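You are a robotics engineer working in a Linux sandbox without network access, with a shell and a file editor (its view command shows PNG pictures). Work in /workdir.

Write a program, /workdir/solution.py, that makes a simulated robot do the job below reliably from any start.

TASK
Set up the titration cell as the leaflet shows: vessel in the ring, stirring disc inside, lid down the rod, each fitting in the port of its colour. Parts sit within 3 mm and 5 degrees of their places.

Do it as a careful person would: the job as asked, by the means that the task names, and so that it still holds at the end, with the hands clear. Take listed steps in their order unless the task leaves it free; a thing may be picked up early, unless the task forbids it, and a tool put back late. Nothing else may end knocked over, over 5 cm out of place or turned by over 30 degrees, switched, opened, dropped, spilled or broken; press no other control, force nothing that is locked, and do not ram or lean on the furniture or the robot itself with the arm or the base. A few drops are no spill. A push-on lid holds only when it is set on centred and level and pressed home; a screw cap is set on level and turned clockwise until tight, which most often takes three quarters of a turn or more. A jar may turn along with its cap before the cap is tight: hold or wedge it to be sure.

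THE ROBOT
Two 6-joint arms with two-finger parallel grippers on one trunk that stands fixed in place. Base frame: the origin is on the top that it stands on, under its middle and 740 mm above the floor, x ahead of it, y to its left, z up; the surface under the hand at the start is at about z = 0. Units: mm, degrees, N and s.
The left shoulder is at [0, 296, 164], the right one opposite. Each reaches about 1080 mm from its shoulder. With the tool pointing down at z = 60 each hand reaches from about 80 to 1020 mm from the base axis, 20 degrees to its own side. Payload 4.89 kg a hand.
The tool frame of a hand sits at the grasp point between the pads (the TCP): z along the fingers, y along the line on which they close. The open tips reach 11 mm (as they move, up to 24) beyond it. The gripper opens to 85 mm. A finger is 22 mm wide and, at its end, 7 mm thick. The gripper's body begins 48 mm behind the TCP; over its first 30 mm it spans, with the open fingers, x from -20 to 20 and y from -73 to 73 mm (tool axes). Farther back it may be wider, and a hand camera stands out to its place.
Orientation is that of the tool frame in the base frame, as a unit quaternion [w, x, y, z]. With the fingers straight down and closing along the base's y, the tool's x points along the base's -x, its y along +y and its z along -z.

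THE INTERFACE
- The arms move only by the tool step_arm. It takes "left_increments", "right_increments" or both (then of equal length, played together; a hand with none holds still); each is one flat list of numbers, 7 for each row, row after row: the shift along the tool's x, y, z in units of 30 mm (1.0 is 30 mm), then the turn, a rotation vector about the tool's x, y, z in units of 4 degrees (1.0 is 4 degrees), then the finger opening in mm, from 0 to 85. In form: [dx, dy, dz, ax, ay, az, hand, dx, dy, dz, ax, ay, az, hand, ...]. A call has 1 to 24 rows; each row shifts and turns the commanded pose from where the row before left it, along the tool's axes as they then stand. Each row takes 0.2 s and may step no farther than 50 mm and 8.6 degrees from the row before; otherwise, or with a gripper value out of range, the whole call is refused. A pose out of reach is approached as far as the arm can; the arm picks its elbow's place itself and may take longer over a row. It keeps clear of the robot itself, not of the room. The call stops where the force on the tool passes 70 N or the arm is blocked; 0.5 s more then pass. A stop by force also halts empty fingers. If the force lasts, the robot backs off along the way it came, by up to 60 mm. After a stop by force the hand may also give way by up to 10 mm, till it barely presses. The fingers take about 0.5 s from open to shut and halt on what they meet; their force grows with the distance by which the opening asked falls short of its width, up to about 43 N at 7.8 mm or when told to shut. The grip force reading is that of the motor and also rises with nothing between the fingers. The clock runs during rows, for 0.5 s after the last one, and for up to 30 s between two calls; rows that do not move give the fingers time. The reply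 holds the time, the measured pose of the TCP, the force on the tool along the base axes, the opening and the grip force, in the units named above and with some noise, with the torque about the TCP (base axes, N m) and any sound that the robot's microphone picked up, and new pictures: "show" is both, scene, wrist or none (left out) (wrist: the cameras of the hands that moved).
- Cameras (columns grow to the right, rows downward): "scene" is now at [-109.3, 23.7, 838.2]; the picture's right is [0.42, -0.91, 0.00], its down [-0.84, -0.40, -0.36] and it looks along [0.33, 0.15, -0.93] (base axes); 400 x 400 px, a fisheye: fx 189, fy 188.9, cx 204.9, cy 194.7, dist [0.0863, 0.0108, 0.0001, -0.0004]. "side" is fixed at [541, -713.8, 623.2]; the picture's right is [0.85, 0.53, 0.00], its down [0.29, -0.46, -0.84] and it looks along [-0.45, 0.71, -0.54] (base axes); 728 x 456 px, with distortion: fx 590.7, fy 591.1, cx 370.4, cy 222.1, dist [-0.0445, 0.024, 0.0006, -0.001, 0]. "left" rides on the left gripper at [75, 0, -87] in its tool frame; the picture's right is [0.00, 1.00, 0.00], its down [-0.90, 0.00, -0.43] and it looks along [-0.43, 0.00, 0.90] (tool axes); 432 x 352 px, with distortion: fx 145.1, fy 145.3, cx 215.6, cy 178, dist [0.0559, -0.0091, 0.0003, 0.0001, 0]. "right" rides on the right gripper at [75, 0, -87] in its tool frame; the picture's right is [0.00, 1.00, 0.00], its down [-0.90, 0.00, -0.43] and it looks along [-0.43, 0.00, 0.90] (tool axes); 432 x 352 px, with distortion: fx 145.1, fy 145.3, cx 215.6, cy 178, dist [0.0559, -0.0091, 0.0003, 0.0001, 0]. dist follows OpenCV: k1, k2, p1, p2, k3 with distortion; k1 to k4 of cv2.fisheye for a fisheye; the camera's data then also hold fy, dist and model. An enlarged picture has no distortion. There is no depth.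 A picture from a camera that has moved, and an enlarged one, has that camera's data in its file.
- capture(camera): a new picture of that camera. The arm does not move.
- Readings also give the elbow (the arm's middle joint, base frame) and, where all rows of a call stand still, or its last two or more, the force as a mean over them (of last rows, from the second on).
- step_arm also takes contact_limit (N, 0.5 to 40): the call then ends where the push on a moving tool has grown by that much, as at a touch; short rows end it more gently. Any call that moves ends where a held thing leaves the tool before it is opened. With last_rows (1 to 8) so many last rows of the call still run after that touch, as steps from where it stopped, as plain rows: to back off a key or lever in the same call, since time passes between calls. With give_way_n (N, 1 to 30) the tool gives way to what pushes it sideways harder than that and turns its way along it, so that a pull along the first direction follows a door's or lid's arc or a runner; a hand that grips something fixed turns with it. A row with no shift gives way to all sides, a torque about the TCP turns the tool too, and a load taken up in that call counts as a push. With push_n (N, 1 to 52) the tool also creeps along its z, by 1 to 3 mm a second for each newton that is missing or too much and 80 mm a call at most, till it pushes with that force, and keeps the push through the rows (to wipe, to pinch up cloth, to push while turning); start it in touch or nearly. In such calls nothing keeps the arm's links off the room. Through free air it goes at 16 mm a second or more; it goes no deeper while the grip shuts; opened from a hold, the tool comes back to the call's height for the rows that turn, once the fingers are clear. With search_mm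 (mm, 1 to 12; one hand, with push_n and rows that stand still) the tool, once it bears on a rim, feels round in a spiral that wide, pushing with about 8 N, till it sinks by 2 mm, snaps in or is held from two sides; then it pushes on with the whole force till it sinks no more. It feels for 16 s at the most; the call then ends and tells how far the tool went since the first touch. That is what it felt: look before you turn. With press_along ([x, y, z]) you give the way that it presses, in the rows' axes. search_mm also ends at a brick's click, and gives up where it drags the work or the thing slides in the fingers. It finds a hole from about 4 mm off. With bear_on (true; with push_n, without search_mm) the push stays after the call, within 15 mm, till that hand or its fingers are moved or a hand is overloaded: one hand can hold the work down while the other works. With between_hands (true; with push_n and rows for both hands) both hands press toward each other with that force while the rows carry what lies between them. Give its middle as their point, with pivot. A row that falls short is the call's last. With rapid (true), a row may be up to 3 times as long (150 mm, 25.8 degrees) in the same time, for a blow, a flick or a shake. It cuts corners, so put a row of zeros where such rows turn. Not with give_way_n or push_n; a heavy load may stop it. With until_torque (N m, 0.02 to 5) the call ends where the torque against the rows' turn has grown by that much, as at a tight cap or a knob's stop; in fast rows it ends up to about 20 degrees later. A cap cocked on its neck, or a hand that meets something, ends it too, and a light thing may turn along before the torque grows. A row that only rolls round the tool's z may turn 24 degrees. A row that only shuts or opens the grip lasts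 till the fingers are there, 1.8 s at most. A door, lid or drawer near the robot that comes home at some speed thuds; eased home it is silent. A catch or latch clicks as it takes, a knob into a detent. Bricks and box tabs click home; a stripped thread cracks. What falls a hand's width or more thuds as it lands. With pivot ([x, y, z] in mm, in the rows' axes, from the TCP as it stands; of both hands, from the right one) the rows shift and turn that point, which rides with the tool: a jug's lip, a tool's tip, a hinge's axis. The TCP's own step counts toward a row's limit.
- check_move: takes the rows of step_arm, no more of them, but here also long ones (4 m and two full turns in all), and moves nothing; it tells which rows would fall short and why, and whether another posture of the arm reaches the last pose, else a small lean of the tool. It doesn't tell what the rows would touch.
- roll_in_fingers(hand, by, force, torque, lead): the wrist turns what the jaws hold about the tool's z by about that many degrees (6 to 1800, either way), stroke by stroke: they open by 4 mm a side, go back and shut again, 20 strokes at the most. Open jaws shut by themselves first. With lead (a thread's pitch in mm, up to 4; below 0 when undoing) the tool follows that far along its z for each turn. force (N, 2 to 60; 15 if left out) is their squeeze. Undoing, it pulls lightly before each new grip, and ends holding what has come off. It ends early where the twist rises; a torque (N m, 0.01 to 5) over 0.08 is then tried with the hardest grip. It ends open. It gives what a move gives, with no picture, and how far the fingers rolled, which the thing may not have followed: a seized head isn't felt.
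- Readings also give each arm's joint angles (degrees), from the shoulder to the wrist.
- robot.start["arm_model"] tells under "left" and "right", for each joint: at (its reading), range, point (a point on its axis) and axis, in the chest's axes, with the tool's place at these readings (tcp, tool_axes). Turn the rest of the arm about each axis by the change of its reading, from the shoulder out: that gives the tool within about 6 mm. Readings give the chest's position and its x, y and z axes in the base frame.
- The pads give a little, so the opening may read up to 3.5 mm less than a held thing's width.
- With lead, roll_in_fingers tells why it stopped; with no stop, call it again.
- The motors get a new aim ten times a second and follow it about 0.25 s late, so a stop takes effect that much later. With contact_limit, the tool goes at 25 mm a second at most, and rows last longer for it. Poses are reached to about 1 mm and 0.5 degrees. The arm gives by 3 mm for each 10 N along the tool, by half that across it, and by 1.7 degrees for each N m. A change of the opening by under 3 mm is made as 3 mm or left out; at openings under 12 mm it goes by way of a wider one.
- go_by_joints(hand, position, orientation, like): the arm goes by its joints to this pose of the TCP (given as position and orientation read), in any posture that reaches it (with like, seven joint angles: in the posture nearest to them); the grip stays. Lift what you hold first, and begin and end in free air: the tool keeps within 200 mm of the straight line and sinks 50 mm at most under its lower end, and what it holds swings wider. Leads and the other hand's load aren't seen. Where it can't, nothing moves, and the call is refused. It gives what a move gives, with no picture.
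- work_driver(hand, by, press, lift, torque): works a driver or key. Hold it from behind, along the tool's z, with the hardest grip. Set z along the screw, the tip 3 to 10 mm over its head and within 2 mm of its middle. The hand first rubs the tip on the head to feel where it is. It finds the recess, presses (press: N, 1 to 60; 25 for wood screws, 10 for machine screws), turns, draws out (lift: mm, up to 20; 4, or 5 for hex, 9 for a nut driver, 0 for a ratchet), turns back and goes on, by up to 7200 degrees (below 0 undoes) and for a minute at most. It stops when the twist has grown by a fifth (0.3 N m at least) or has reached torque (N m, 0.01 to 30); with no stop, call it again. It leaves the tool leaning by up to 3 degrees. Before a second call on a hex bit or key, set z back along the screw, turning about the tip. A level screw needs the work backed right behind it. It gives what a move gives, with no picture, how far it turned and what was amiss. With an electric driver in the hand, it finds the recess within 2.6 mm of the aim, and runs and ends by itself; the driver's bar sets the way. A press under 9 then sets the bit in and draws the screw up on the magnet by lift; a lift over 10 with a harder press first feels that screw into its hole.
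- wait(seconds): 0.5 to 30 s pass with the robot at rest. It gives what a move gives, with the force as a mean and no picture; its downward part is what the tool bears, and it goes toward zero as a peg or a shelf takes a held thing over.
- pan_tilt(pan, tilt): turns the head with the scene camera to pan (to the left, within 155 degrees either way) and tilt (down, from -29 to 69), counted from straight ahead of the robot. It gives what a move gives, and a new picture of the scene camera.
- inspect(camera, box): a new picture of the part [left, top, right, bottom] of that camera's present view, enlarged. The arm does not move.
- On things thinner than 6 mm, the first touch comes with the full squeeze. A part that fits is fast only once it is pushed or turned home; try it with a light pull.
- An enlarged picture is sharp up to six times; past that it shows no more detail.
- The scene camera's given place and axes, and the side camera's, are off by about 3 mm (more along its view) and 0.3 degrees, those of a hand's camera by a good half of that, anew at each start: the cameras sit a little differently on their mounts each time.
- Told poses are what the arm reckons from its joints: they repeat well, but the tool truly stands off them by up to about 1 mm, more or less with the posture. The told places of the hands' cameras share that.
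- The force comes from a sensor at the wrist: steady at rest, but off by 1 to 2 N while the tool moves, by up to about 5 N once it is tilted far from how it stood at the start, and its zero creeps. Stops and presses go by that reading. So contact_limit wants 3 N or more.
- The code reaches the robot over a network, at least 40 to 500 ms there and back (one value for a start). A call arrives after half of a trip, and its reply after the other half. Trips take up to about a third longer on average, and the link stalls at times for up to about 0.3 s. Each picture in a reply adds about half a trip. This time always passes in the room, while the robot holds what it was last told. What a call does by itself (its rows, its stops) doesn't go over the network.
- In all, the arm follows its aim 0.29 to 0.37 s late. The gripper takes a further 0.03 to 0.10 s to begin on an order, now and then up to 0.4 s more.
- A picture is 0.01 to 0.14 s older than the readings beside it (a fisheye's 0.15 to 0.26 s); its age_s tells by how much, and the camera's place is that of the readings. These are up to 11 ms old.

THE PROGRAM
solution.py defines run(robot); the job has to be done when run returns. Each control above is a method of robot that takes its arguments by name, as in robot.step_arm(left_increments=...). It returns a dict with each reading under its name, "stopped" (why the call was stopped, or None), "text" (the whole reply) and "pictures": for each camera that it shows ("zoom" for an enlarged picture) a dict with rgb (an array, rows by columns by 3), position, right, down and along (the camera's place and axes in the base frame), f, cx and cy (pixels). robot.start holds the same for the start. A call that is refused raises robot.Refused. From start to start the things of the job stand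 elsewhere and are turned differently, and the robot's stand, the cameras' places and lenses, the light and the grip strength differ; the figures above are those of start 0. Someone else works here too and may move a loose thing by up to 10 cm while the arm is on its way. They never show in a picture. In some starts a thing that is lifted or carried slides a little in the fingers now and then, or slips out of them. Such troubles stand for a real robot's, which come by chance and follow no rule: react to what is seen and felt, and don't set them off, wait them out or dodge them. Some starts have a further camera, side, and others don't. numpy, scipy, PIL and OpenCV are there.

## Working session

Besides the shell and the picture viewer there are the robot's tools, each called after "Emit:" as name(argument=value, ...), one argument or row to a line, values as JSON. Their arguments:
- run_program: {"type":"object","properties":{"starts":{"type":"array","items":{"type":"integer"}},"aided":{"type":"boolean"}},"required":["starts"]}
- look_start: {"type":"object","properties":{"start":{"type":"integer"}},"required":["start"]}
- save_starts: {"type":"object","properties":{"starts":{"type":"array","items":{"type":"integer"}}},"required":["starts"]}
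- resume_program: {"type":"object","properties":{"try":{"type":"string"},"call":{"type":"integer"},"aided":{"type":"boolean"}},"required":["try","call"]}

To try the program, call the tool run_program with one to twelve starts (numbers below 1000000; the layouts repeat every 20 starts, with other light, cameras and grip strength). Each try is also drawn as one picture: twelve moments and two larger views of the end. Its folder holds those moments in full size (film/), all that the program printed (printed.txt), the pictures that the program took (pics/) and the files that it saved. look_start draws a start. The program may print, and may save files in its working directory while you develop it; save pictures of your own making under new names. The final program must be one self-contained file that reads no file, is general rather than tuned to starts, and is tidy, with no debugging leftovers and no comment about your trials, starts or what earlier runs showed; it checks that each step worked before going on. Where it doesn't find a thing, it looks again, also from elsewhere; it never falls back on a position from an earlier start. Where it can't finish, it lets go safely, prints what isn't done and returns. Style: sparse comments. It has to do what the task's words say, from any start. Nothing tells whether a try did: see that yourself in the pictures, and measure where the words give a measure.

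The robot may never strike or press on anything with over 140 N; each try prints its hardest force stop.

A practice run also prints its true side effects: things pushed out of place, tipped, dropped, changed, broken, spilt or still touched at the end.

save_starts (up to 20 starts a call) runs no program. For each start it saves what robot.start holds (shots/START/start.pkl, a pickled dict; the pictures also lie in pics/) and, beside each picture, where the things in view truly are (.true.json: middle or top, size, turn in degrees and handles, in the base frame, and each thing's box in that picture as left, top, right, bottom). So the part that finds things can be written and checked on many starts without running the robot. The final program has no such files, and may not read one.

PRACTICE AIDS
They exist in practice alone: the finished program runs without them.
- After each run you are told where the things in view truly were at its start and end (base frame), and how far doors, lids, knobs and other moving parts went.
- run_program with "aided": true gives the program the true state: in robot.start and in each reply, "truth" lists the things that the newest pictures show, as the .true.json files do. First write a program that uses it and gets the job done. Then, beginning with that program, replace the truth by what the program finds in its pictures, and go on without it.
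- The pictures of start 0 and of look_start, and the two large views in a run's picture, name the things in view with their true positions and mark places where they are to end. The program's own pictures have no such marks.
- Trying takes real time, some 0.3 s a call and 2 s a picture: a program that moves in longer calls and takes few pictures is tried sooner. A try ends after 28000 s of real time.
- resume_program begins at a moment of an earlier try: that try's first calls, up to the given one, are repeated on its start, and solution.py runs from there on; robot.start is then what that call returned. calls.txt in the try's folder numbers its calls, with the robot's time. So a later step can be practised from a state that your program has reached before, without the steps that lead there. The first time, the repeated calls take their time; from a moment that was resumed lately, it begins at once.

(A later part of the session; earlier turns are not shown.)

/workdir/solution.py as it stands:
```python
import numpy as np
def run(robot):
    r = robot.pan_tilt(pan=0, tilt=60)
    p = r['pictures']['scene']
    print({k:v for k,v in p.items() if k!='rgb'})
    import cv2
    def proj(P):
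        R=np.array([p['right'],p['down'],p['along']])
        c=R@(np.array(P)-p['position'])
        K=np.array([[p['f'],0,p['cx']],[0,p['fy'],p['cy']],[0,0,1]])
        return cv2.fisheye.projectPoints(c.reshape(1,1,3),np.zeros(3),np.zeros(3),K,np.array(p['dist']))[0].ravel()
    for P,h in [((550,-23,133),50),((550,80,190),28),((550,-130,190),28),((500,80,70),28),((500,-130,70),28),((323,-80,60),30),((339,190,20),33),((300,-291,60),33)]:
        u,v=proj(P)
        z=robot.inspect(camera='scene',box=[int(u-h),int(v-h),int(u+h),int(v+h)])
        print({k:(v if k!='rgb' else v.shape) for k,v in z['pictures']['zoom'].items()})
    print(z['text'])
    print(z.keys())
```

Emit:
run_program(
  starts=[1],
  aided=true,
)

```text
start 1: the program ran to its end; ended at 5 s after 9 calls; force stops 0; side effects: none; picture: runs/003_start1/film.png
truly, at the start (base frame, mm): titration stand middle [323.0, -80.0, 80.0], turned 44.0 degrees; titration vessel middle [375.0, 277.0, 46.0], turned 40.0 degrees; stirring disc middle [299.0, 222.0, 13.0], turned -88.0 degrees; cell lid middle [329.0, 117.0, 22.0], turned 52.0 degrees; septum plug middle [302.0, -312.0, 76.0], turned -88.0 degrees; dosing tip middle [298.0, -228.0, 61.0], turned -88.0 degrees; platinum electrode middle [304.0, -354.0, 69.0], turned -88.0 degrees; drying tube middle [300.0, -270.0, 102.0], turned -88.0 degrees; titration cell leaflet middle [550.0, -23.0, 133.0], turned -94.0 degrees; lens wipe box middle [640.0, -560.0, 35.0], turned -97.0 degrees; cell parts holder middle [339.0, 163.0, 4.0], turned -88.0 degrees; fitting holder middle [297.0, -291.0, 37.0], turned -88.0 degrees
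truly, at the end (base frame, mm): titration stand middle [323.0, -80.0, 80.0], turned 44.0 degrees; titration vessel middle [375.0, 277.0, 46.0], turned 40.0 degrees; stirring disc middle [299.0, 222.0, 13.0], turned -88.0 degrees; cell lid middle [329.0, 117.0, 22.0], turned 52.0 degrees; septum plug middle [302.0, -312.0, 76.0], turned -88.0 degrees; dosing tip middle [298.0, -228.0, 61.0], turned -88.0 degrees; platinum electrode middle [304.0, -354.0, 69.0], turned -88.0 degrees; drying tube middle [300.0, -270.0, 102.0], turned -88.0 degrees; titration cell leaflet middle [550.0, -23.0, 133.0], turned -94.0 degrees; lens wipe box middle [640.0, -560.0, 35.0], turned -97.0 degrees; cell parts holder middle [339.0, 163.0, 4.0], turned -88.0 degrees; fitting holder middle [297.0, -291.0, 37.0], turned -88.0 degrees
: array([ 5.00e-01,  2.00e-04, -8.66e-01]), 'f': 189.0, 'cx': 204.9, 'cy': 194.7, 'fy': 188.9, 'dist': array([ 0.0863,  0.0108,  0.0001, -0.0004]), 'model': 'fisheye', 'age_s': 0.203}
{'position': array([-93.4,  -0. , 847.6]), 'right': array([ 3.e-04, -1.e+00,  0.e+00]), 'down': array([-8.660e-01, -3.000e-04, -5.001e-01]), 'along': array([ 5.001e-01,  2.000e-04, -8.660e-01]), 'f': 699.2, 'cx': 182.8, 'cy': 364.1, 'age_s': 0.197, 'rgb': (400, 400, 3)}
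{'position': array([-93.4,  -0. , 847.6]), 'right': array([ 3.e-04, -1.e+00,  0.e+00]), 'down': array([-8.660e-01, -3.000e-04, -5.001e-01]), 'along': array([ 5.001e-01,  2.000e-04, -8.660e-01]), 'f': 1255.8, 'cx': 319.0, 'cy': 531.3, 'age_s': 0.215, 'rgb': (400, 400, 3)}
{'position': array([-93.4,  -0. , 847.6]), 'right': array([ 3.e-04, -1.e+00,  0.e+00]), 'down': array([-8.660e-01, -3.000e-04, -5.001e-01]), 'along': array([ 5.001e-01,  2.000e-04, -8.660e-01]), 'f': 1243.5, 'cx': 17.0, 'cy': 530.0, 'age_s': 0.21, 'rgb': (400, 400, 3)}
{'position': array([-93.4,  -0. , 847.6]), 'right': array([ 3.e-04, -1.e+00,  0.e+00]), 'down': array([-8.660e-01, -3.000e-04, -5.001e-01]), 'along': array([ 5.001e-01,  2.000e-04, -8.660e-01]), 'f': 1307.6, 'cx': 314.0, 'cy': 376.7, 'age_s': 0.218, 'rgb': (400, 400, 3)}
{'position': array([-93.4,  -0. , 847.6]), 'right': array([ 3.e-04, -1.e+00,  0.e+00]), 'down': array([-8.660e-01, -3.000e-04, -5.001e-01]), 'along': array([ 5.001e-01,  2.000e-04, -8.660e-01]), 'f': 1299.5, 'cx': 20.3, 'cy': 376.9, 'age_s': 0.202, 'rgb': (400, 400, 3)}
{'position': array([-93.4,  -0. , 847.6]), 'right': array([ 3.e-04, -1.e+00,  0.e+00]), 'down': array([-8.660e-01, -3.000e-04, -5.001e-01]), 'along': array([ 5.001e-01,  2.000e-04, -8.660e-01]), 'f': 1231.4, 'cx': 91.9, 'cy': 157.4, 'age_s': 0.21, 'rgb': (400, 400, 3)}
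{'position': array([-93.4,  -0. , 847.6]), 'right': array([ 3.e-04, -1.e+00,  0.e+00]), 'down': array([-8.660e-01, -3.000e-04, -5.001e-01]), 'along': array([ 5.001e-01,  2.000e-04, -8.660e-01]), 'f': 1087.8, 'cx': 434.1, 'cy': 155.2, 'age_s': 0.205, 'rgb': (400, 400, 3)}
{'position': array([-93.4,  -0. , 847.6]), 'right': array([ 3.e-04, -1.e+00,  0.e+00]), 'down': array([-8.660e-01, -3.000e-04, -5.001e-01]), 'along': array([ 5.001e-01,  2.000e-04, -8.660e-01]), 'f': 1034.5, 'cx': -149.6, 'cy': 138.1, 'age_s': 0.2, 'rgb': (400, 400, 3)}
5.47 times; it has an f, cx and cy of its own
dict_keys(['stopped', 'text', '5.47 times; it has an f, cx and cy of its own', 'truth', 'pictures'])
```

```bash
cd /workdir; ls -R runs/003_start1; cat runs/003_start1/calls.txt; cat > mont.py <<'EOF'
import sys,cv2,numpy as np
def mont(files,out,cols=3,scale=1.0,label=True):
    ims=[cv2.imread(f) if isinstance(f,str) else f for f in files]
    if scale!=1: ims=[cv2.resize(i,None,fx=scale,fy=scale,interpolation=cv2.INTER_CUBIC) for i in ims]
    H=max(i.shape[0] for i in ims);W=max(i.shape[1] for i in ims)
    rows=(len(ims)+cols-1)//cols
    M=np.zeros((rows*H,cols*W,3),np.uint8)
    for k,i in enumerate(ims):
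        r,c=divmod(k,cols);M[r*H:r*H+i.shape[0],c*W:c*W+i.shape[1]]=i
        if label and isinstance(files[k],str): cv2.putText(M,'/'.join(files[k].split('/')[-3::2]),(c*W+3,r*H+14),0,0.45,(0,0,255),1)
    cv2.imwrite(out,M)
if __name__=='__main__':
    mont(sys.argv[4:],sys.argv[1],int(sys.argv[2]),float(sys.argv[3]))
EOF
python3 mont.py v/a.png 3 1.3 runs/003_start1/pics/*zoom*.png
```

```text
runs/003_start1:
calls.txt
film
film.png
pics
printed.txt
solution.py

runs/003_start1/film:
00_0s.png
01_0s.png
02_0s.png
03_1s.png
04_1s.png
05_1s.png
06_1s.png
07_1s.png
08_1s.png
09_5s.png
10_5s.png
11_5s.png

runs/003_start1/pics:
000_left.json
000_left.png
000_right.json
000_right.png
000_scene.json
000_scene.png
000_side.json
000_side.png
001_scene.json
001_scene.png
002_zoom.json
002_zoom.png
003_zoom.json
003_zoom.png
004_zoom.json
004_zoom.png
005_zoom.json
005_zoom.png
006_zoom.json
006_zoom.png
007_zoom.json
007_zoom.png
008_zoom.json
008_zoom.png
009_zoom.json
009_zoom.png
1 1.3 s pan_tilt
2 1.7 s inspect
3 2.2 s inspect
4 2.6 s inspect
5 3.1 s inspect
6 3.5 s inspect
7 4.0 s inspect
8 4.4 s inspect
9 4.9 s inspect
```

View /workdir/v/a.png

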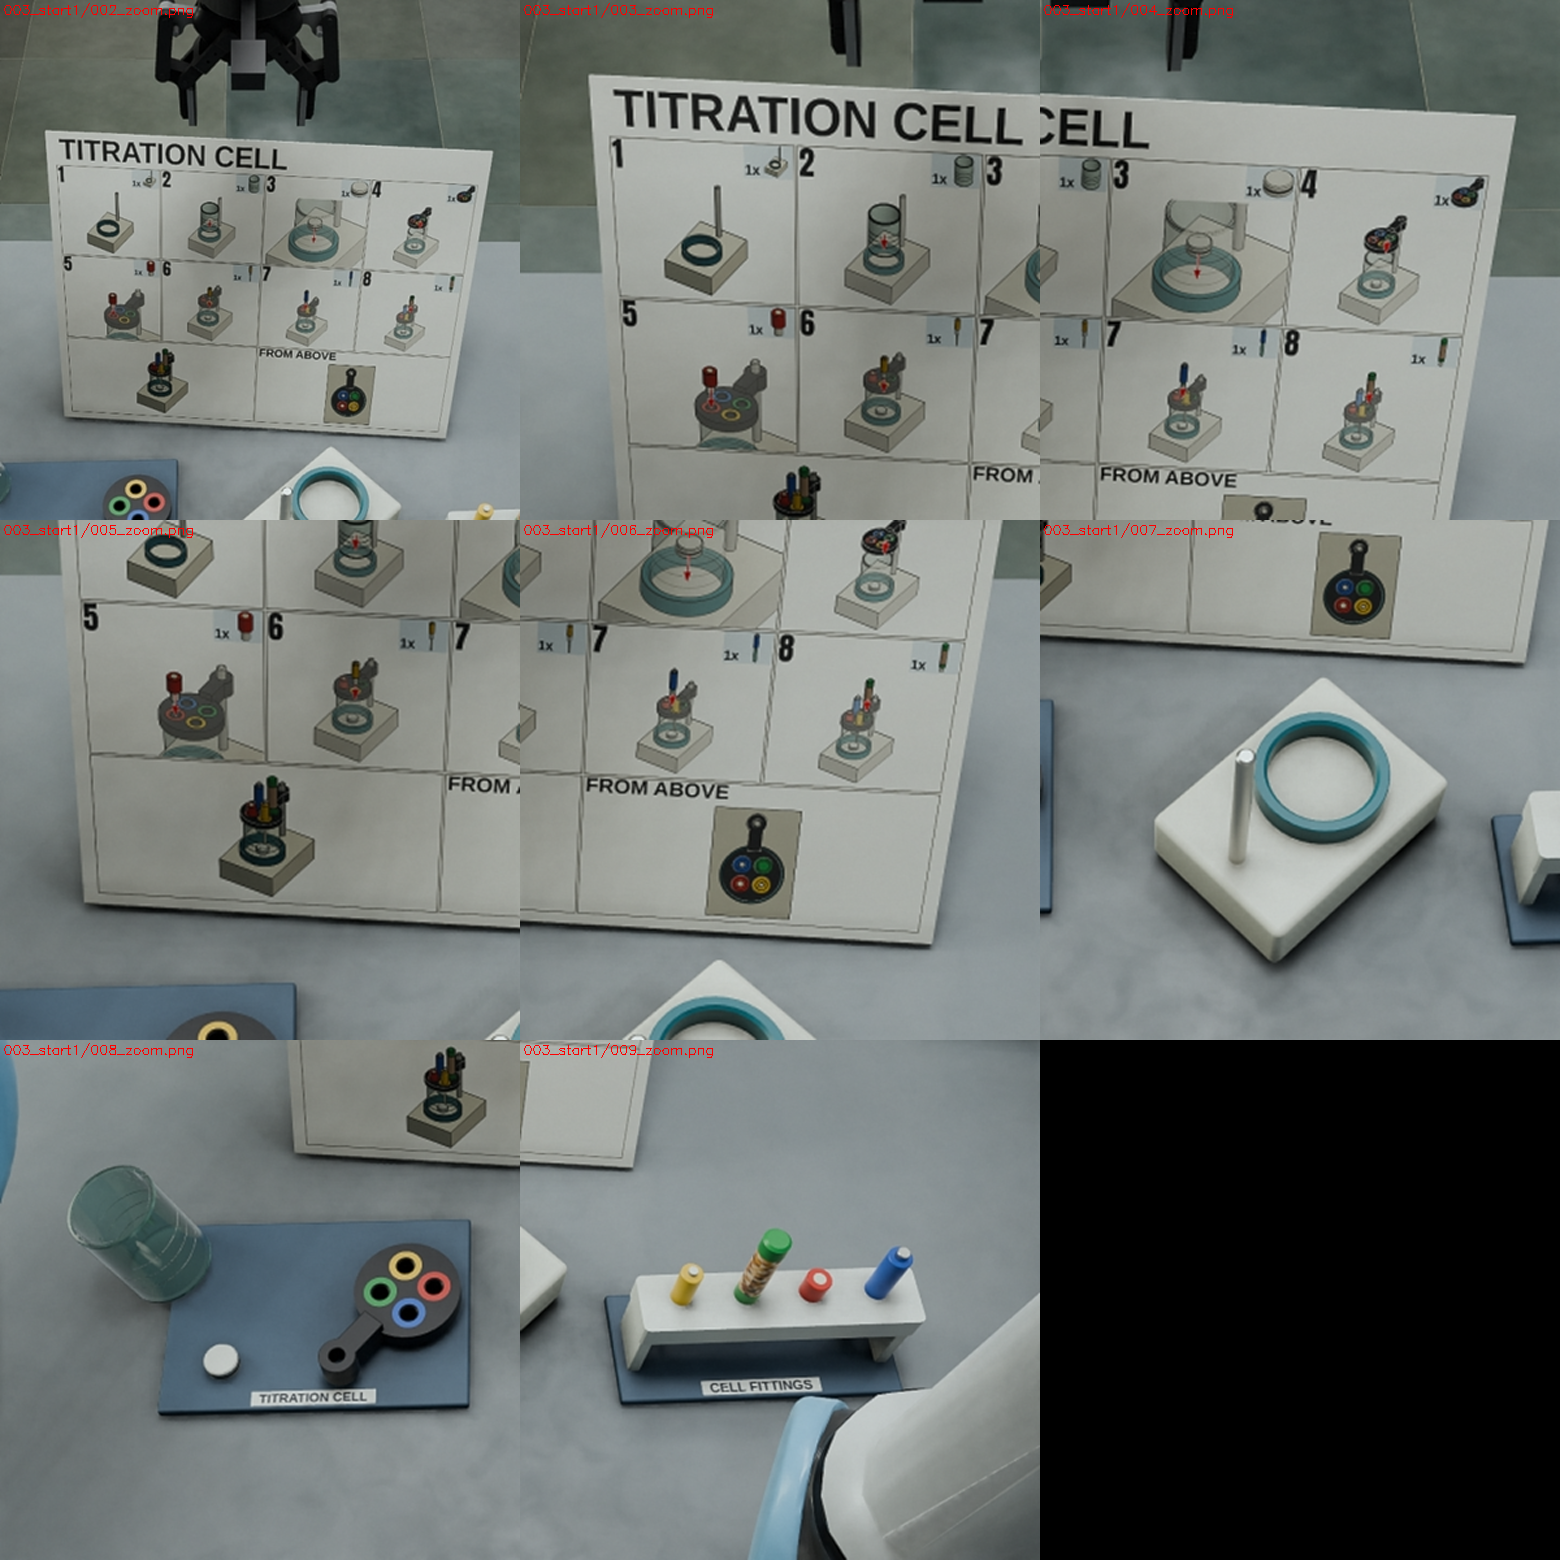

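```bash
cd /workdir; mkdir -p dev; cat > dev/lib0.py <<'EOF'
import numpy as np, cv2, pickle
from scipy.spatial.transform import Rotation as Rot
np.set_printoptions(precision=2, suppress=True, linewidth=160)
def down(yaw):
    return Rot.from_euler('z', yaw, degrees=True).as_matrix() @ np.diag([-1., 1, -1])
def proj(p, P):
    R=np.array([p['right'],p['down'],p['along']])
    c=(np.atleast_2d(P)-p['position'])@R.T
    K=np.array([[p['f'],0,p['cx']],[0,p.get('fy',p['f']),p['cy']],[0,0,1.]])
    if p.get('model')=='fisheye':
        return cv2.fisheye.projectPoints(c.reshape(-1,1,3),np.zeros(3),np.zeros(3),K,np.array(p['dist']))[0].reshape(-1,2)
    return cv2.projectPoints(c.reshape(-1,1,3),np.zeros(3),np.zeros(3),K,np.array(p.get('dist',np.zeros(5)),float))[0].reshape(-1,2)
class Bot:
    def __init__(s, robot):
        s.r=robot; s.st=dict(robot.start); s.pic=dict(robot.start.get('pictures',{})); s.truth={}; s.up(robot.start)
        s.open={h:min(85,s.st[h+'_opening']) for h in ('left','right')}
    def up(s, r):
        s.st.update(r); s.pic.update(r.get('pictures') or {})
        t=r.get('truth')
        if t:
            if isinstance(t,dict): t=t['things']
            for x in t: s.truth[x['name']]=x
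        return r
    def pose(s,h):
        w,x,y,z=s.st[h+'_orientation']
        return np.array(s.st[h+'_position'],float), Rot.from_quat([x,y,z,w]).as_matrix()
    def go(s,h,p=None,R=None,o=None,v=40,w=8,hold=0,**kw):
        p0,R0=s.pose(h)
        p=p0 if p is None else np.array(p,float); R=R0 if R is None else R
        if o is not None: s.open[h]=o
        rv=Rot.from_matrix(R0.T@R).as_rotvec()
        n=int(max(1,np.ceil(np.linalg.norm(p-p0)/v),np.ceil(np.degrees(np.linalg.norm(rv))/w)))
        rows=[];Rc=R0
        for i in range(n):
            rows.append(list(Rc.T@(p-p0)/n/30)+list(np.degrees(rv)/n/4)+[s.open[h]])
            Rc=Rc@Rot.from_rotvec(rv/n).as_matrix()
        rows+= [[0]*6+[s.open[h]]]*hold
        for k in range(0,len(rows),24):
            r=s.up(s.r.step_arm(**{h+'_increments':[float(x) for row in rows[k:k+24] for x in row]},**kw))
            if r['stopped']: print('stopped',r['stopped']); break
        return r
    def zoom(s,cam,P,rad,fresh=True):
        if fresh: s.up(s.r.capture(camera=cam))
        p=s.pic[cam]
        P=np.array(P,float)
        uv=proj(p,[P]+[P+rad*np.array(p[a])*k for a in ('right','down') for k in (-1,1)])
        H,W=p['rgb'].shape[:2]
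        lo=np.maximum(uv.min(0),0);hi=np.minimum(uv.max(0),[W,H])
        r=s.up(s.r.inspect(camera=cam,box=[int(lo[0]),int(lo[1]),int(hi[0]),int(hi[1])]))
        return r['pictures']['zoom']
    def aim(s,h,P,yaw,dist,**kw):
        R=down(yaw); cam=np.array(P)-dist*(R@np.array([-.43,0,.903]))
        return s.go(h,cam-R@np.array([75,0,-87]),R,**kw)
EOF
cat > dev/e1.py <<'EOF'
def run(robot):
    b=Bot(robot)
    print(type(robot.start['truth']))
    T=b.truth
    for h in ('left','right'):
        p,R=b.pose(h); b.go(h,[p[0],p[1],340]); 
    b.go('right',[350,-400,340],down(0)); print(b.pose('right'))
    b.go('left',[350,250,340],down(0)); print(b.pose('left'))
    out={}
    def shot(h,name,P,yaw,dist,rad):
        r=b.aim(h,P,yaw,dist)
        print(name,yaw,b.pose(h)[0],r['time'],r[h+'_joint angles'])
        z=b.zoom(h,P,rad); out[(name,yaw,dist)]=(z,b.pose(h),b.pic[h])
    c=lambda n:np.array(T[n]['centre'],float)
    for yaw in (0,70,-70):
        shot('left','lid',c('cell lid'),yaw,230,65)
    shot('left','disc',c('stirring disc'),0,230,30)
    for yaw in (0,70,-70):
        shot('left','vessel',c('titration vessel'),yaw,230,60)
    b.go('left',[330,200,300],down(0))
    b.go('left',[330,0,300],down(0))
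    for yaw in (0,70,-70):
        shot('left','stand',c('titration stand'),yaw,240,90)
    b.go('left',[330,0,300],down(0))
    b.go('left',[330,250,300],down(0))
    for yaw in (0,70,-70):
        shot('right','rack',c('fitting holder')+[0,0,45],yaw,240,90)
    pickle.dump(out,open('out.pkl','wb'))
EOF
cat dev/lib0.py dev/e1.py > solution.py
```

```text
(no output)
```

Emit:
run_program(
  starts=[2],
  aided=true,
)

```text
start 2: the program ran to its end; ended at 68 s after 47 calls; force stops 0; side effects: none; picture: runs/004_start2/film.png
truly, at the start (base frame, mm): titration stand middle [343.0, -50.0, 80.0], turned 19.0 degrees; titration vessel middle [361.0, 283.0, 48.0], turned -113.0 degrees; stirring disc middle [280.0, 253.0, 13.0], turned 61.0 degrees; cell lid middle [293.0, 121.0, 22.0], turned -115.0 degrees; septum plug middle [308.0, -312.0, 76.0], turned -104.0 degrees; platinum electrode middle [298.0, -353.0, 69.0], turned -104.0 degrees; drying tube middle [319.0, -272.0, 102.0], turned -104.0 degrees; titration cell leaflet middle [583.0, 35.0, 133.0], turned -89.0 degrees; lens wipe box middle [640.0, -560.0, 35.0], turned -97.0 degrees; fitting holder middle [310.0, -291.0, 37.0], turned -104.0 degrees
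truly, at the end (base frame, mm): titration stand middle [343.0, -50.0, 80.0], turned 19.0 degrees; titration vessel middle [361.0, 283.0, 48.0], turned -113.0 degrees; stirring disc middle [280.0, 253.0, 13.0], turned 61.0 degrees; cell lid middle [293.0, 121.0, 22.0], turned -115.0 degrees; septum plug middle [308.0, -312.0, 76.0], turned -104.0 degrees; dosing tip middle [329.0, -231.0, 61.0], turned -104.0 degrees; platinum electrode middle [298.0, -353.0, 69.0], turned -104.0 degrees; drying tube middle [319.0, -272.0, 102.0], turned -104.0 degrees; fitting holder middle [310.0, -291.0, 37.0], turned -104.0 degrees; cell parts holder middle [298.0, 203.0, 4.0], turned -100.0 degrees; titration cell leaflet middle [583.0, 35.0, 133.0], turned -89.0 degrees
<class 'list'>
(array([ 349.2, -399.6,  340.2]), array([[-1.,  0.,  0.],
       [ 0.,  1.,  0.],
       [-0.,  0., -1.]]))
(array([350.1, 249.9, 339.9]), array([[-1.,  0.,  0.],
       [-0.,  1., -0.],
       [-0., -0., -1.]]))
lid 0 [268.6 122.2 142.5] 9.7 [33.5, -14.0, 0.0, 133.2, 118.9, 90.1, 33.4]
lid 70 [285.1  98.  142.6] 13.3 [35.0, -9.5, 0.0, 130.0, 120.8, 89.9, 105.0]
lid -70 [284.6 144.1 141.9] 18.7 [28.6, -15.4, 0.0, 134.3, 118.6, 89.9, -41.4]
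disc 0 [256.4 253.1 134.4] 22.3 [9.2, -35.7, 0.0, 145.5, 109.7, 90.1, 9.1]
vessel 0 [337.2 282.7 168.9] 24.8 [0.7, -26.6, 0.0, 136.5, 110.0, 90.0, 0.6]
vessel 70 [352.2 260.6 169.3] 28.4 [4.8, -22.0, 0.0, 134.0, 112.1, 90.0, 75.1]
vessel -70 [352.7 305.4 169.1] 33.8 [-3.8, -25.3, 0.0, 135.7, 110.1, 90.1, -73.8]
stand 0 [314.8 -49.8 209.8] 41.1 [47.0, 6.7, 0.0, 103.4, 110.1, 90.1, 47.0]
stand 70 [333.3 -76.8 209.3] 44.7 [47.4, 11.0, 0.0, 98.4, 109.3, 89.8, 117.4]
stand -70 [333.5 -23.  209.3] 50.1 [43.2, 4.6, 0.0, 105.7, 110.5, 89.6, -27.1]
rack 0 [ 280.2 -291.   211.8] 57.9 [-1.1, -39.9, 0.0, 135.2, 95.3, 90.1, -1.1]
rack 70 [ 300.9 -317.   211.9] 61.6 [-7.8, -38.3, 0.0, 134.7, 96.0, 89.8, -77.7]
rack -70 [ 300.  -265.5  211.4] 67.0 [5.1, -33.4, 0.0, 133.0, 99.7, 90.2, 74.9]
```

```bash
cd /workdir; ls runs/004_start2 runs/004_start2/pics | head -80 | tr '\n' ' '; python3 mont.py v/a.png 4 1.0 runs/004_start2/pics/*zoom*.png; python3 -c "
import cv2,glob
for f in sorted(glob.glob('runs/004_start2/pics/*zoom*.png')): print(f,cv2.imread(f).shape, open(f[:-3]+'json').read())"
```

```text
runs/004_start2: calls.txt film film.png out.pkl pics printed.txt solution.py  runs/004_start2/pics: 000_left.json 000_left.png 000_right.json 000_right.png 000_scene.json 000_scene.png 000_side.json 000_side.png 007_left.json 007_left.png 008_zoom.json 008_zoom.png 011_left.json 011_left.png 012_zoom.json 012_zoom.png 015_left.json 015_left.png 016_zoom.json 016_zoom.png 018_left.json 018_left.png 019_zoom.json 019_zoom.png 022_left.json 022_left.png 023_zoom.json 023_zoom.png 025_left.json 025_left.png 026_zoom.json 026_zoom.png 029_left.json 029_left.png 030_zoom.json 030_zoom.png 035_left.json 035_left.png 036_zoom.json 036_zoom.png 039_left.json 039_left.png 040_zoom.json 040_zoom.png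 043_left.json 043_left.png 044_zoom.json 044_zoom.png 049_right.json 049_right.png 050_zoom.json 050_zoom.png 053_right.json 053_right.png 054_zoom.json 054_zoom.png 057_right.json 057_right.png 058_zoom.json 058_zoom.png runs/004_start2/pics/008_zoom.png (349, 432, 3) {"position": [193.2, 122.9, 230.6], "right": [0.0009, 1.0, 0.0017], "down": [0.9043, -0.0016, 0.4269], "along": [0.4269, 0.0011, -0.9043], "f": 621.9, "cx": 222.6, "cy": 174.8, "age_s": 0.127}
runs/004_start2/pics/012_zoom.png (349, 432, 3) {"position": [258.3, 29.2, 230.7], "right": [-0.9401, 0.3409, -0.0032], "down": [0.3068, 0.8501, 0.428], "along": [0.1486, 0.4014, -0.9037], "f": 621.9, "cx": 218.5, "cy": 179.0, "age_s": 0.135}
runs/004_start2/pics/016_zoom.png (349, 432, 3) {"position": [258.3, 215.5, 230.2], "right": [0.9395, 0.3427, -0.004], "down": [0.3112, -0.8482, 0.4286], "along": [0.1435, -0.4039, -0.9034], "f": 621.9, "cx": 214.2, "cy": 170.5, "age_s": 0.132}
runs/004_start2/pics/019_zoom.png (349, 432, 3) {"position": [180.7, 253.6, 222.7], "right": [0.0032, 1.0, 0.0036], "down": [0.9035, -0.0044, 0.4284], "along": [0.4285, 0.0018, -0.9035], "f": 1373.8, "cx": 226.1, "cy": 179.3, "age_s": 0.126}
runs/004_start2/pics/023_zoom.png (349, 432, 3) {"position": [261.0, 283.8, 256.6], "right": [0.0034, 1.0, 0.0016], "down": [0.9006, -0.0037, 0.4345], "along": [0.4345, -0.0, -0.9006], "f": 670.2, "cx": 220.8, "cy": 179.2, "age_s": 0.135}
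runs/004_start2/pics/026_zoom.png (349, 432, 3) {"position": [326.1, 191.1, 257.1], "right": [-0.9405, 0.3398, -0.0011], "down": [0.3064, 0.8496, 0.4293], "along": [0.1468, 0.4034, -0.9031], "f": 670.2, "cx": 223.1, "cy": 179.2, "age_s": 0.13}
runs/004_start2/pics/030_zoom.png (349, 432, 3) {"position": [326.5, 376.4, 257.5], "right": [0.9395, 0.3426, -0.0038], "down": [0.3112, -0.8487, 0.4277], "along": [0.1433, -0.403, -0.9039], "f": 679.2, "cx": 213.9, "cy": 176.9, "age_s": 0.127}
runs/004_start2/pics/036_zoom.png (349, 432, 3) {"position": [238.8, -49.1, 297.5], "right": [0.0013, 1.0, -0.0016], "down": [0.9022, -0.0004, 0.4313], "along": [0.4313, -0.002, -0.9022], "f": 469.3, "cx": 219.4, "cy": 176.3, "age_s": 0.126}
runs/004_start2/pics/040_zoom.png (349, 432, 3) {"position": [306.6, -145.8, 298.0], "right": [-0.9386, 0.3451, 0.0018], "down": [0.3129, 0.8487, 0.4264], "along": [0.1456, 0.4008, -0.9045], "f": 469.3, "cx": 219.4, "cy": 176.3, "age_s": 0.11}
runs/004_start2/pics/044_zoom.png (349, 432, 3) {"position": [307.3, 48.9, 297.0], "right": [0.9408, 0.3391, -0.0044], "down": [0.3072, -0.8467, 0.4344], "along": [0.1436, -0.41, -0.9007], "f": 469.3, "cx": 216.1, "cy": 176.3, "age_s": 0.117}
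runs/004_start2/pics/050_zoom.png (349, 432, 3) {"position": [205.3, -290.9, 298.7], "right": [0.0013, 1.0, -0.0002], "down": [0.9027, -0.0011, 0.4303], "along": [0.4303, -0.0008, -0.9027], "f": 469.3, "cx": 217.7, "cy": 173.1, "age_s": 0.125}
runs/004_start2/pics/054_zoom.png (349, 432, 3) {"position": [275.4, -387.5, 298.3], "right": [-0.9379, 0.3469, 0.0053], "down": [0.3152, 0.8453, 0.4315], "along": [0.1452, 0.4064, -0.9021], "f": 465.4, "cx": 217.7, "cy": 177.8, "age_s": 0.109}
runs/004_start2/pics/058_zoom.png (349, 432, 3) {"position": [274.3, -194.2, 297.8], "right": [0.9389, 0.3441, -0.002], "down": [0.3106, -0.8449, 0.4356], "along": [0.1482, -0.4096, -0.9001], "f": 465.4, "cx": 214.7, "cy": 177.8, "age_s": 0.126}
```

View /workdir/v/a.png

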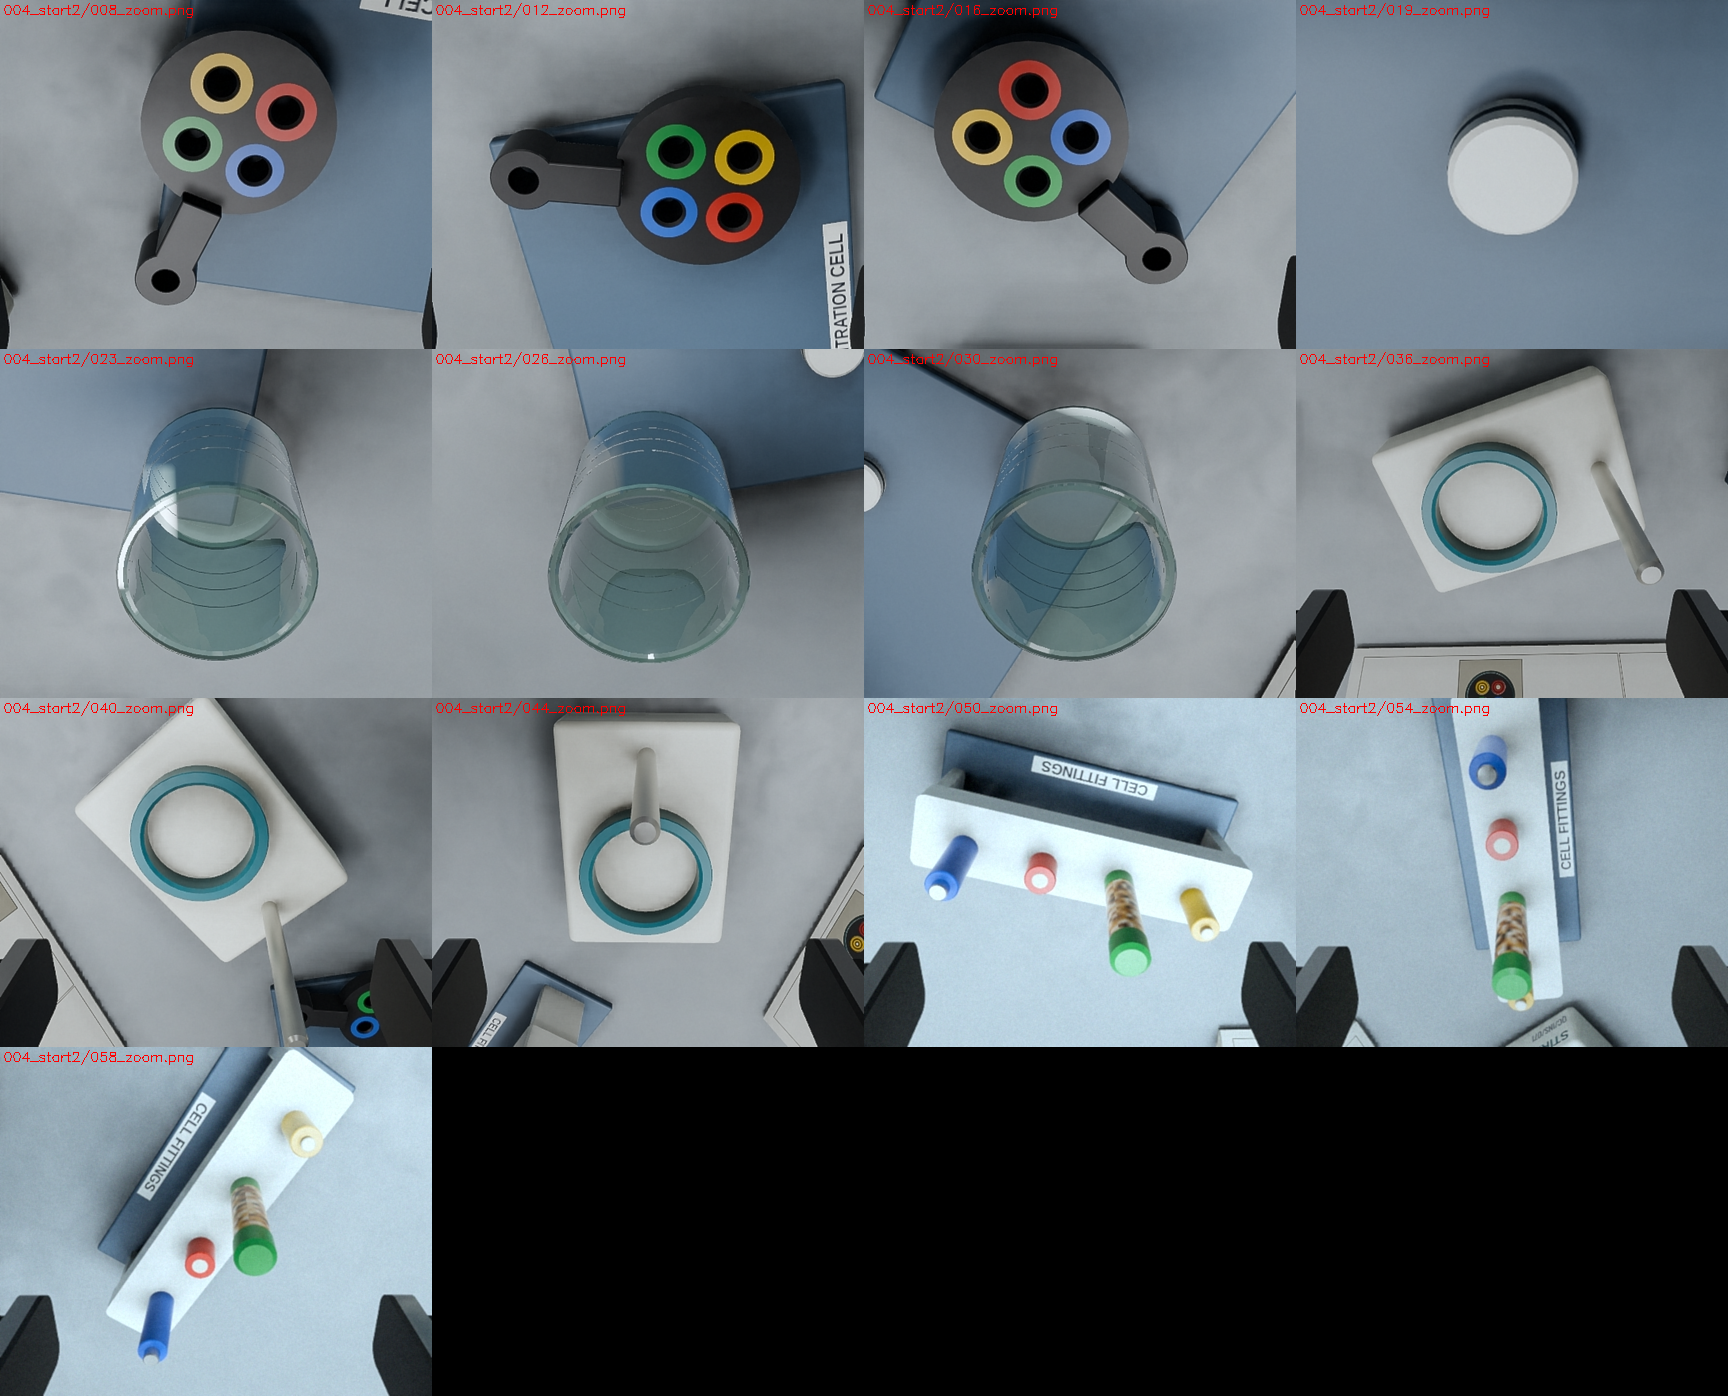

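```bash
cd /workdir; cat > dev/e2.py <<'EOF'
def run(robot):
    b=Bot(robot)
    T=b.truth
    for h in ('left','right'):
        p,R=b.pose(h); b.go(h,[p[0],p[1],340]); 
    b.go('right',[350,-400,340],down(0))
    b.go('left',[350,250,340],down(0))
    out={}
    c=lambda n:np.array(T[n]['centre'],float)
    def rec(name,cam,P,rad):
        z=b.zoom(cam,P,rad); out[name]=(z,b.pose('left'),b.pose('right'),dict(b.st,pictures=None,truth=None))
    # right camera looks level along +y at the left gripper
    b.go('left',[330,50,280],down(90))
    R=down(90)@Rot.from_euler('y',-50,degrees=True).as_matrix()
    print(R)
    b.go('right',[330,-300,330],down(90))
    b.go('right',[330,-160,250],R)
    for o in (85,60,30,22,15,0):
        b.go('left',o=o,hold=5)
        rec(f'grip{o}','right',b.pose('left')[0]+[0,0,25],70)
        print(o,b.st['left_opening'])
    b.go('left',R=down(0),o=22,hold=3)
    rec(f'gripside','right',b.pose('left')[0]+[0,0,45],100)
    b.go('left',[350,300,340],down(0))
    b.go('right',[330,-300,330],down(90))
    b.go('right',[330,-400,340],down(0))
    for n,r in (('titration stand',100),('cell lid',55),('stirring disc',25),('titration vessel',55),('septum plug',50),('dosing tip',60),('platinum electrode',60),('drying tube',60)):
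        rec(n,'side',c(n),r)
    pickle.dump(out,open('out.pkl','wb'))
EOF
cat dev/lib0.py dev/e2.py > solution.py
```

```text
(no output)
```

Emit:
run_program(
  starts=[4],
  aided=true,
)

```text
start 4: the program ran to its end; ended at 46 s after 47 calls; force stops 0; side effects: none; picture: runs/005_start4/film.png
truly, at the start (base frame, mm): titration stand middle [293.0, -14.0, 80.0], turned 111.0 degrees; titration vessel middle [372.0, 364.0, 48.0], turned 126.0 degrees; stirring disc middle [299.0, 312.0, 13.0], turned -75.0 degrees; cell lid middle [342.0, 246.0, 22.0], turned -57.0 degrees; septum plug middle [334.0, -266.0, 76.0], turned -113.0 degrees; dosing tip middle [367.0, -189.0, 61.0], turned -113.0 degrees; platinum electrode middle [317.0, -304.0, 69.0], turned -113.0 degrees; drying tube middle [351.0, -227.0, 102.0], turned -113.0 degrees; titration cell leaflet middle [592.0, -44.0, 133.0], turned -85.0 degrees; fitting holder middle [339.0, -245.0, 37.0], turned -113.0 degrees; lens wipe box middle [640.0, -460.0, 35.0], turned -97.0 degrees; cell parts holder middle [351.0, 264.0, 4.0], turned -75.0 degrees
truly, at the end (base frame, mm): titration stand middle [293.0, -14.0, 80.0], turned 111.0 degrees; titration vessel middle [372.0, 364.0, 48.0], turned 126.0 degrees; stirring disc middle [299.0, 312.0, 13.0], turned -75.0 degrees; cell lid middle [342.0, 246.0, 22.0], turned -57.0 degrees; septum plug middle [334.0, -266.0, 76.0], turned -113.0 degrees; dosing tip middle [367.0, -189.0, 61.0], turned -113.0 degrees; platinum electrode middle [317.0, -304.0, 69.0], turned -113.0 degrees; drying tube middle [351.0, -227.0, 102.0], turned -113.0 degrees; cell parts holder middle [351.0, 264.0, 4.0], turned -75.0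 degrees; fitting holder middle [339.0, -245.0, 37.0], turned -113.0 degrees; lens wipe box middle [640.0, -460.0, 35.0], turned -97.0 degrees
[[-0.   -1.    0.  ]
 [-0.64  0.    0.77]
 [-0.77  0.   -0.64]]
85 85.2
60 60.4
30 30.4
22 22.4
15 15.2
0 0.0
```

```bash
cd /workdir; f=(runs/005_start4/pics/*zoom*.png); python3 mont.py v/a.png 4 1.0 ${f[@]:0:7} $(ls runs/005_start4/pics/*right.png | tail -1);  python3 mont.py v/b.png 3 0.9 ${f[@]:7}
```

```text
(no output)
```

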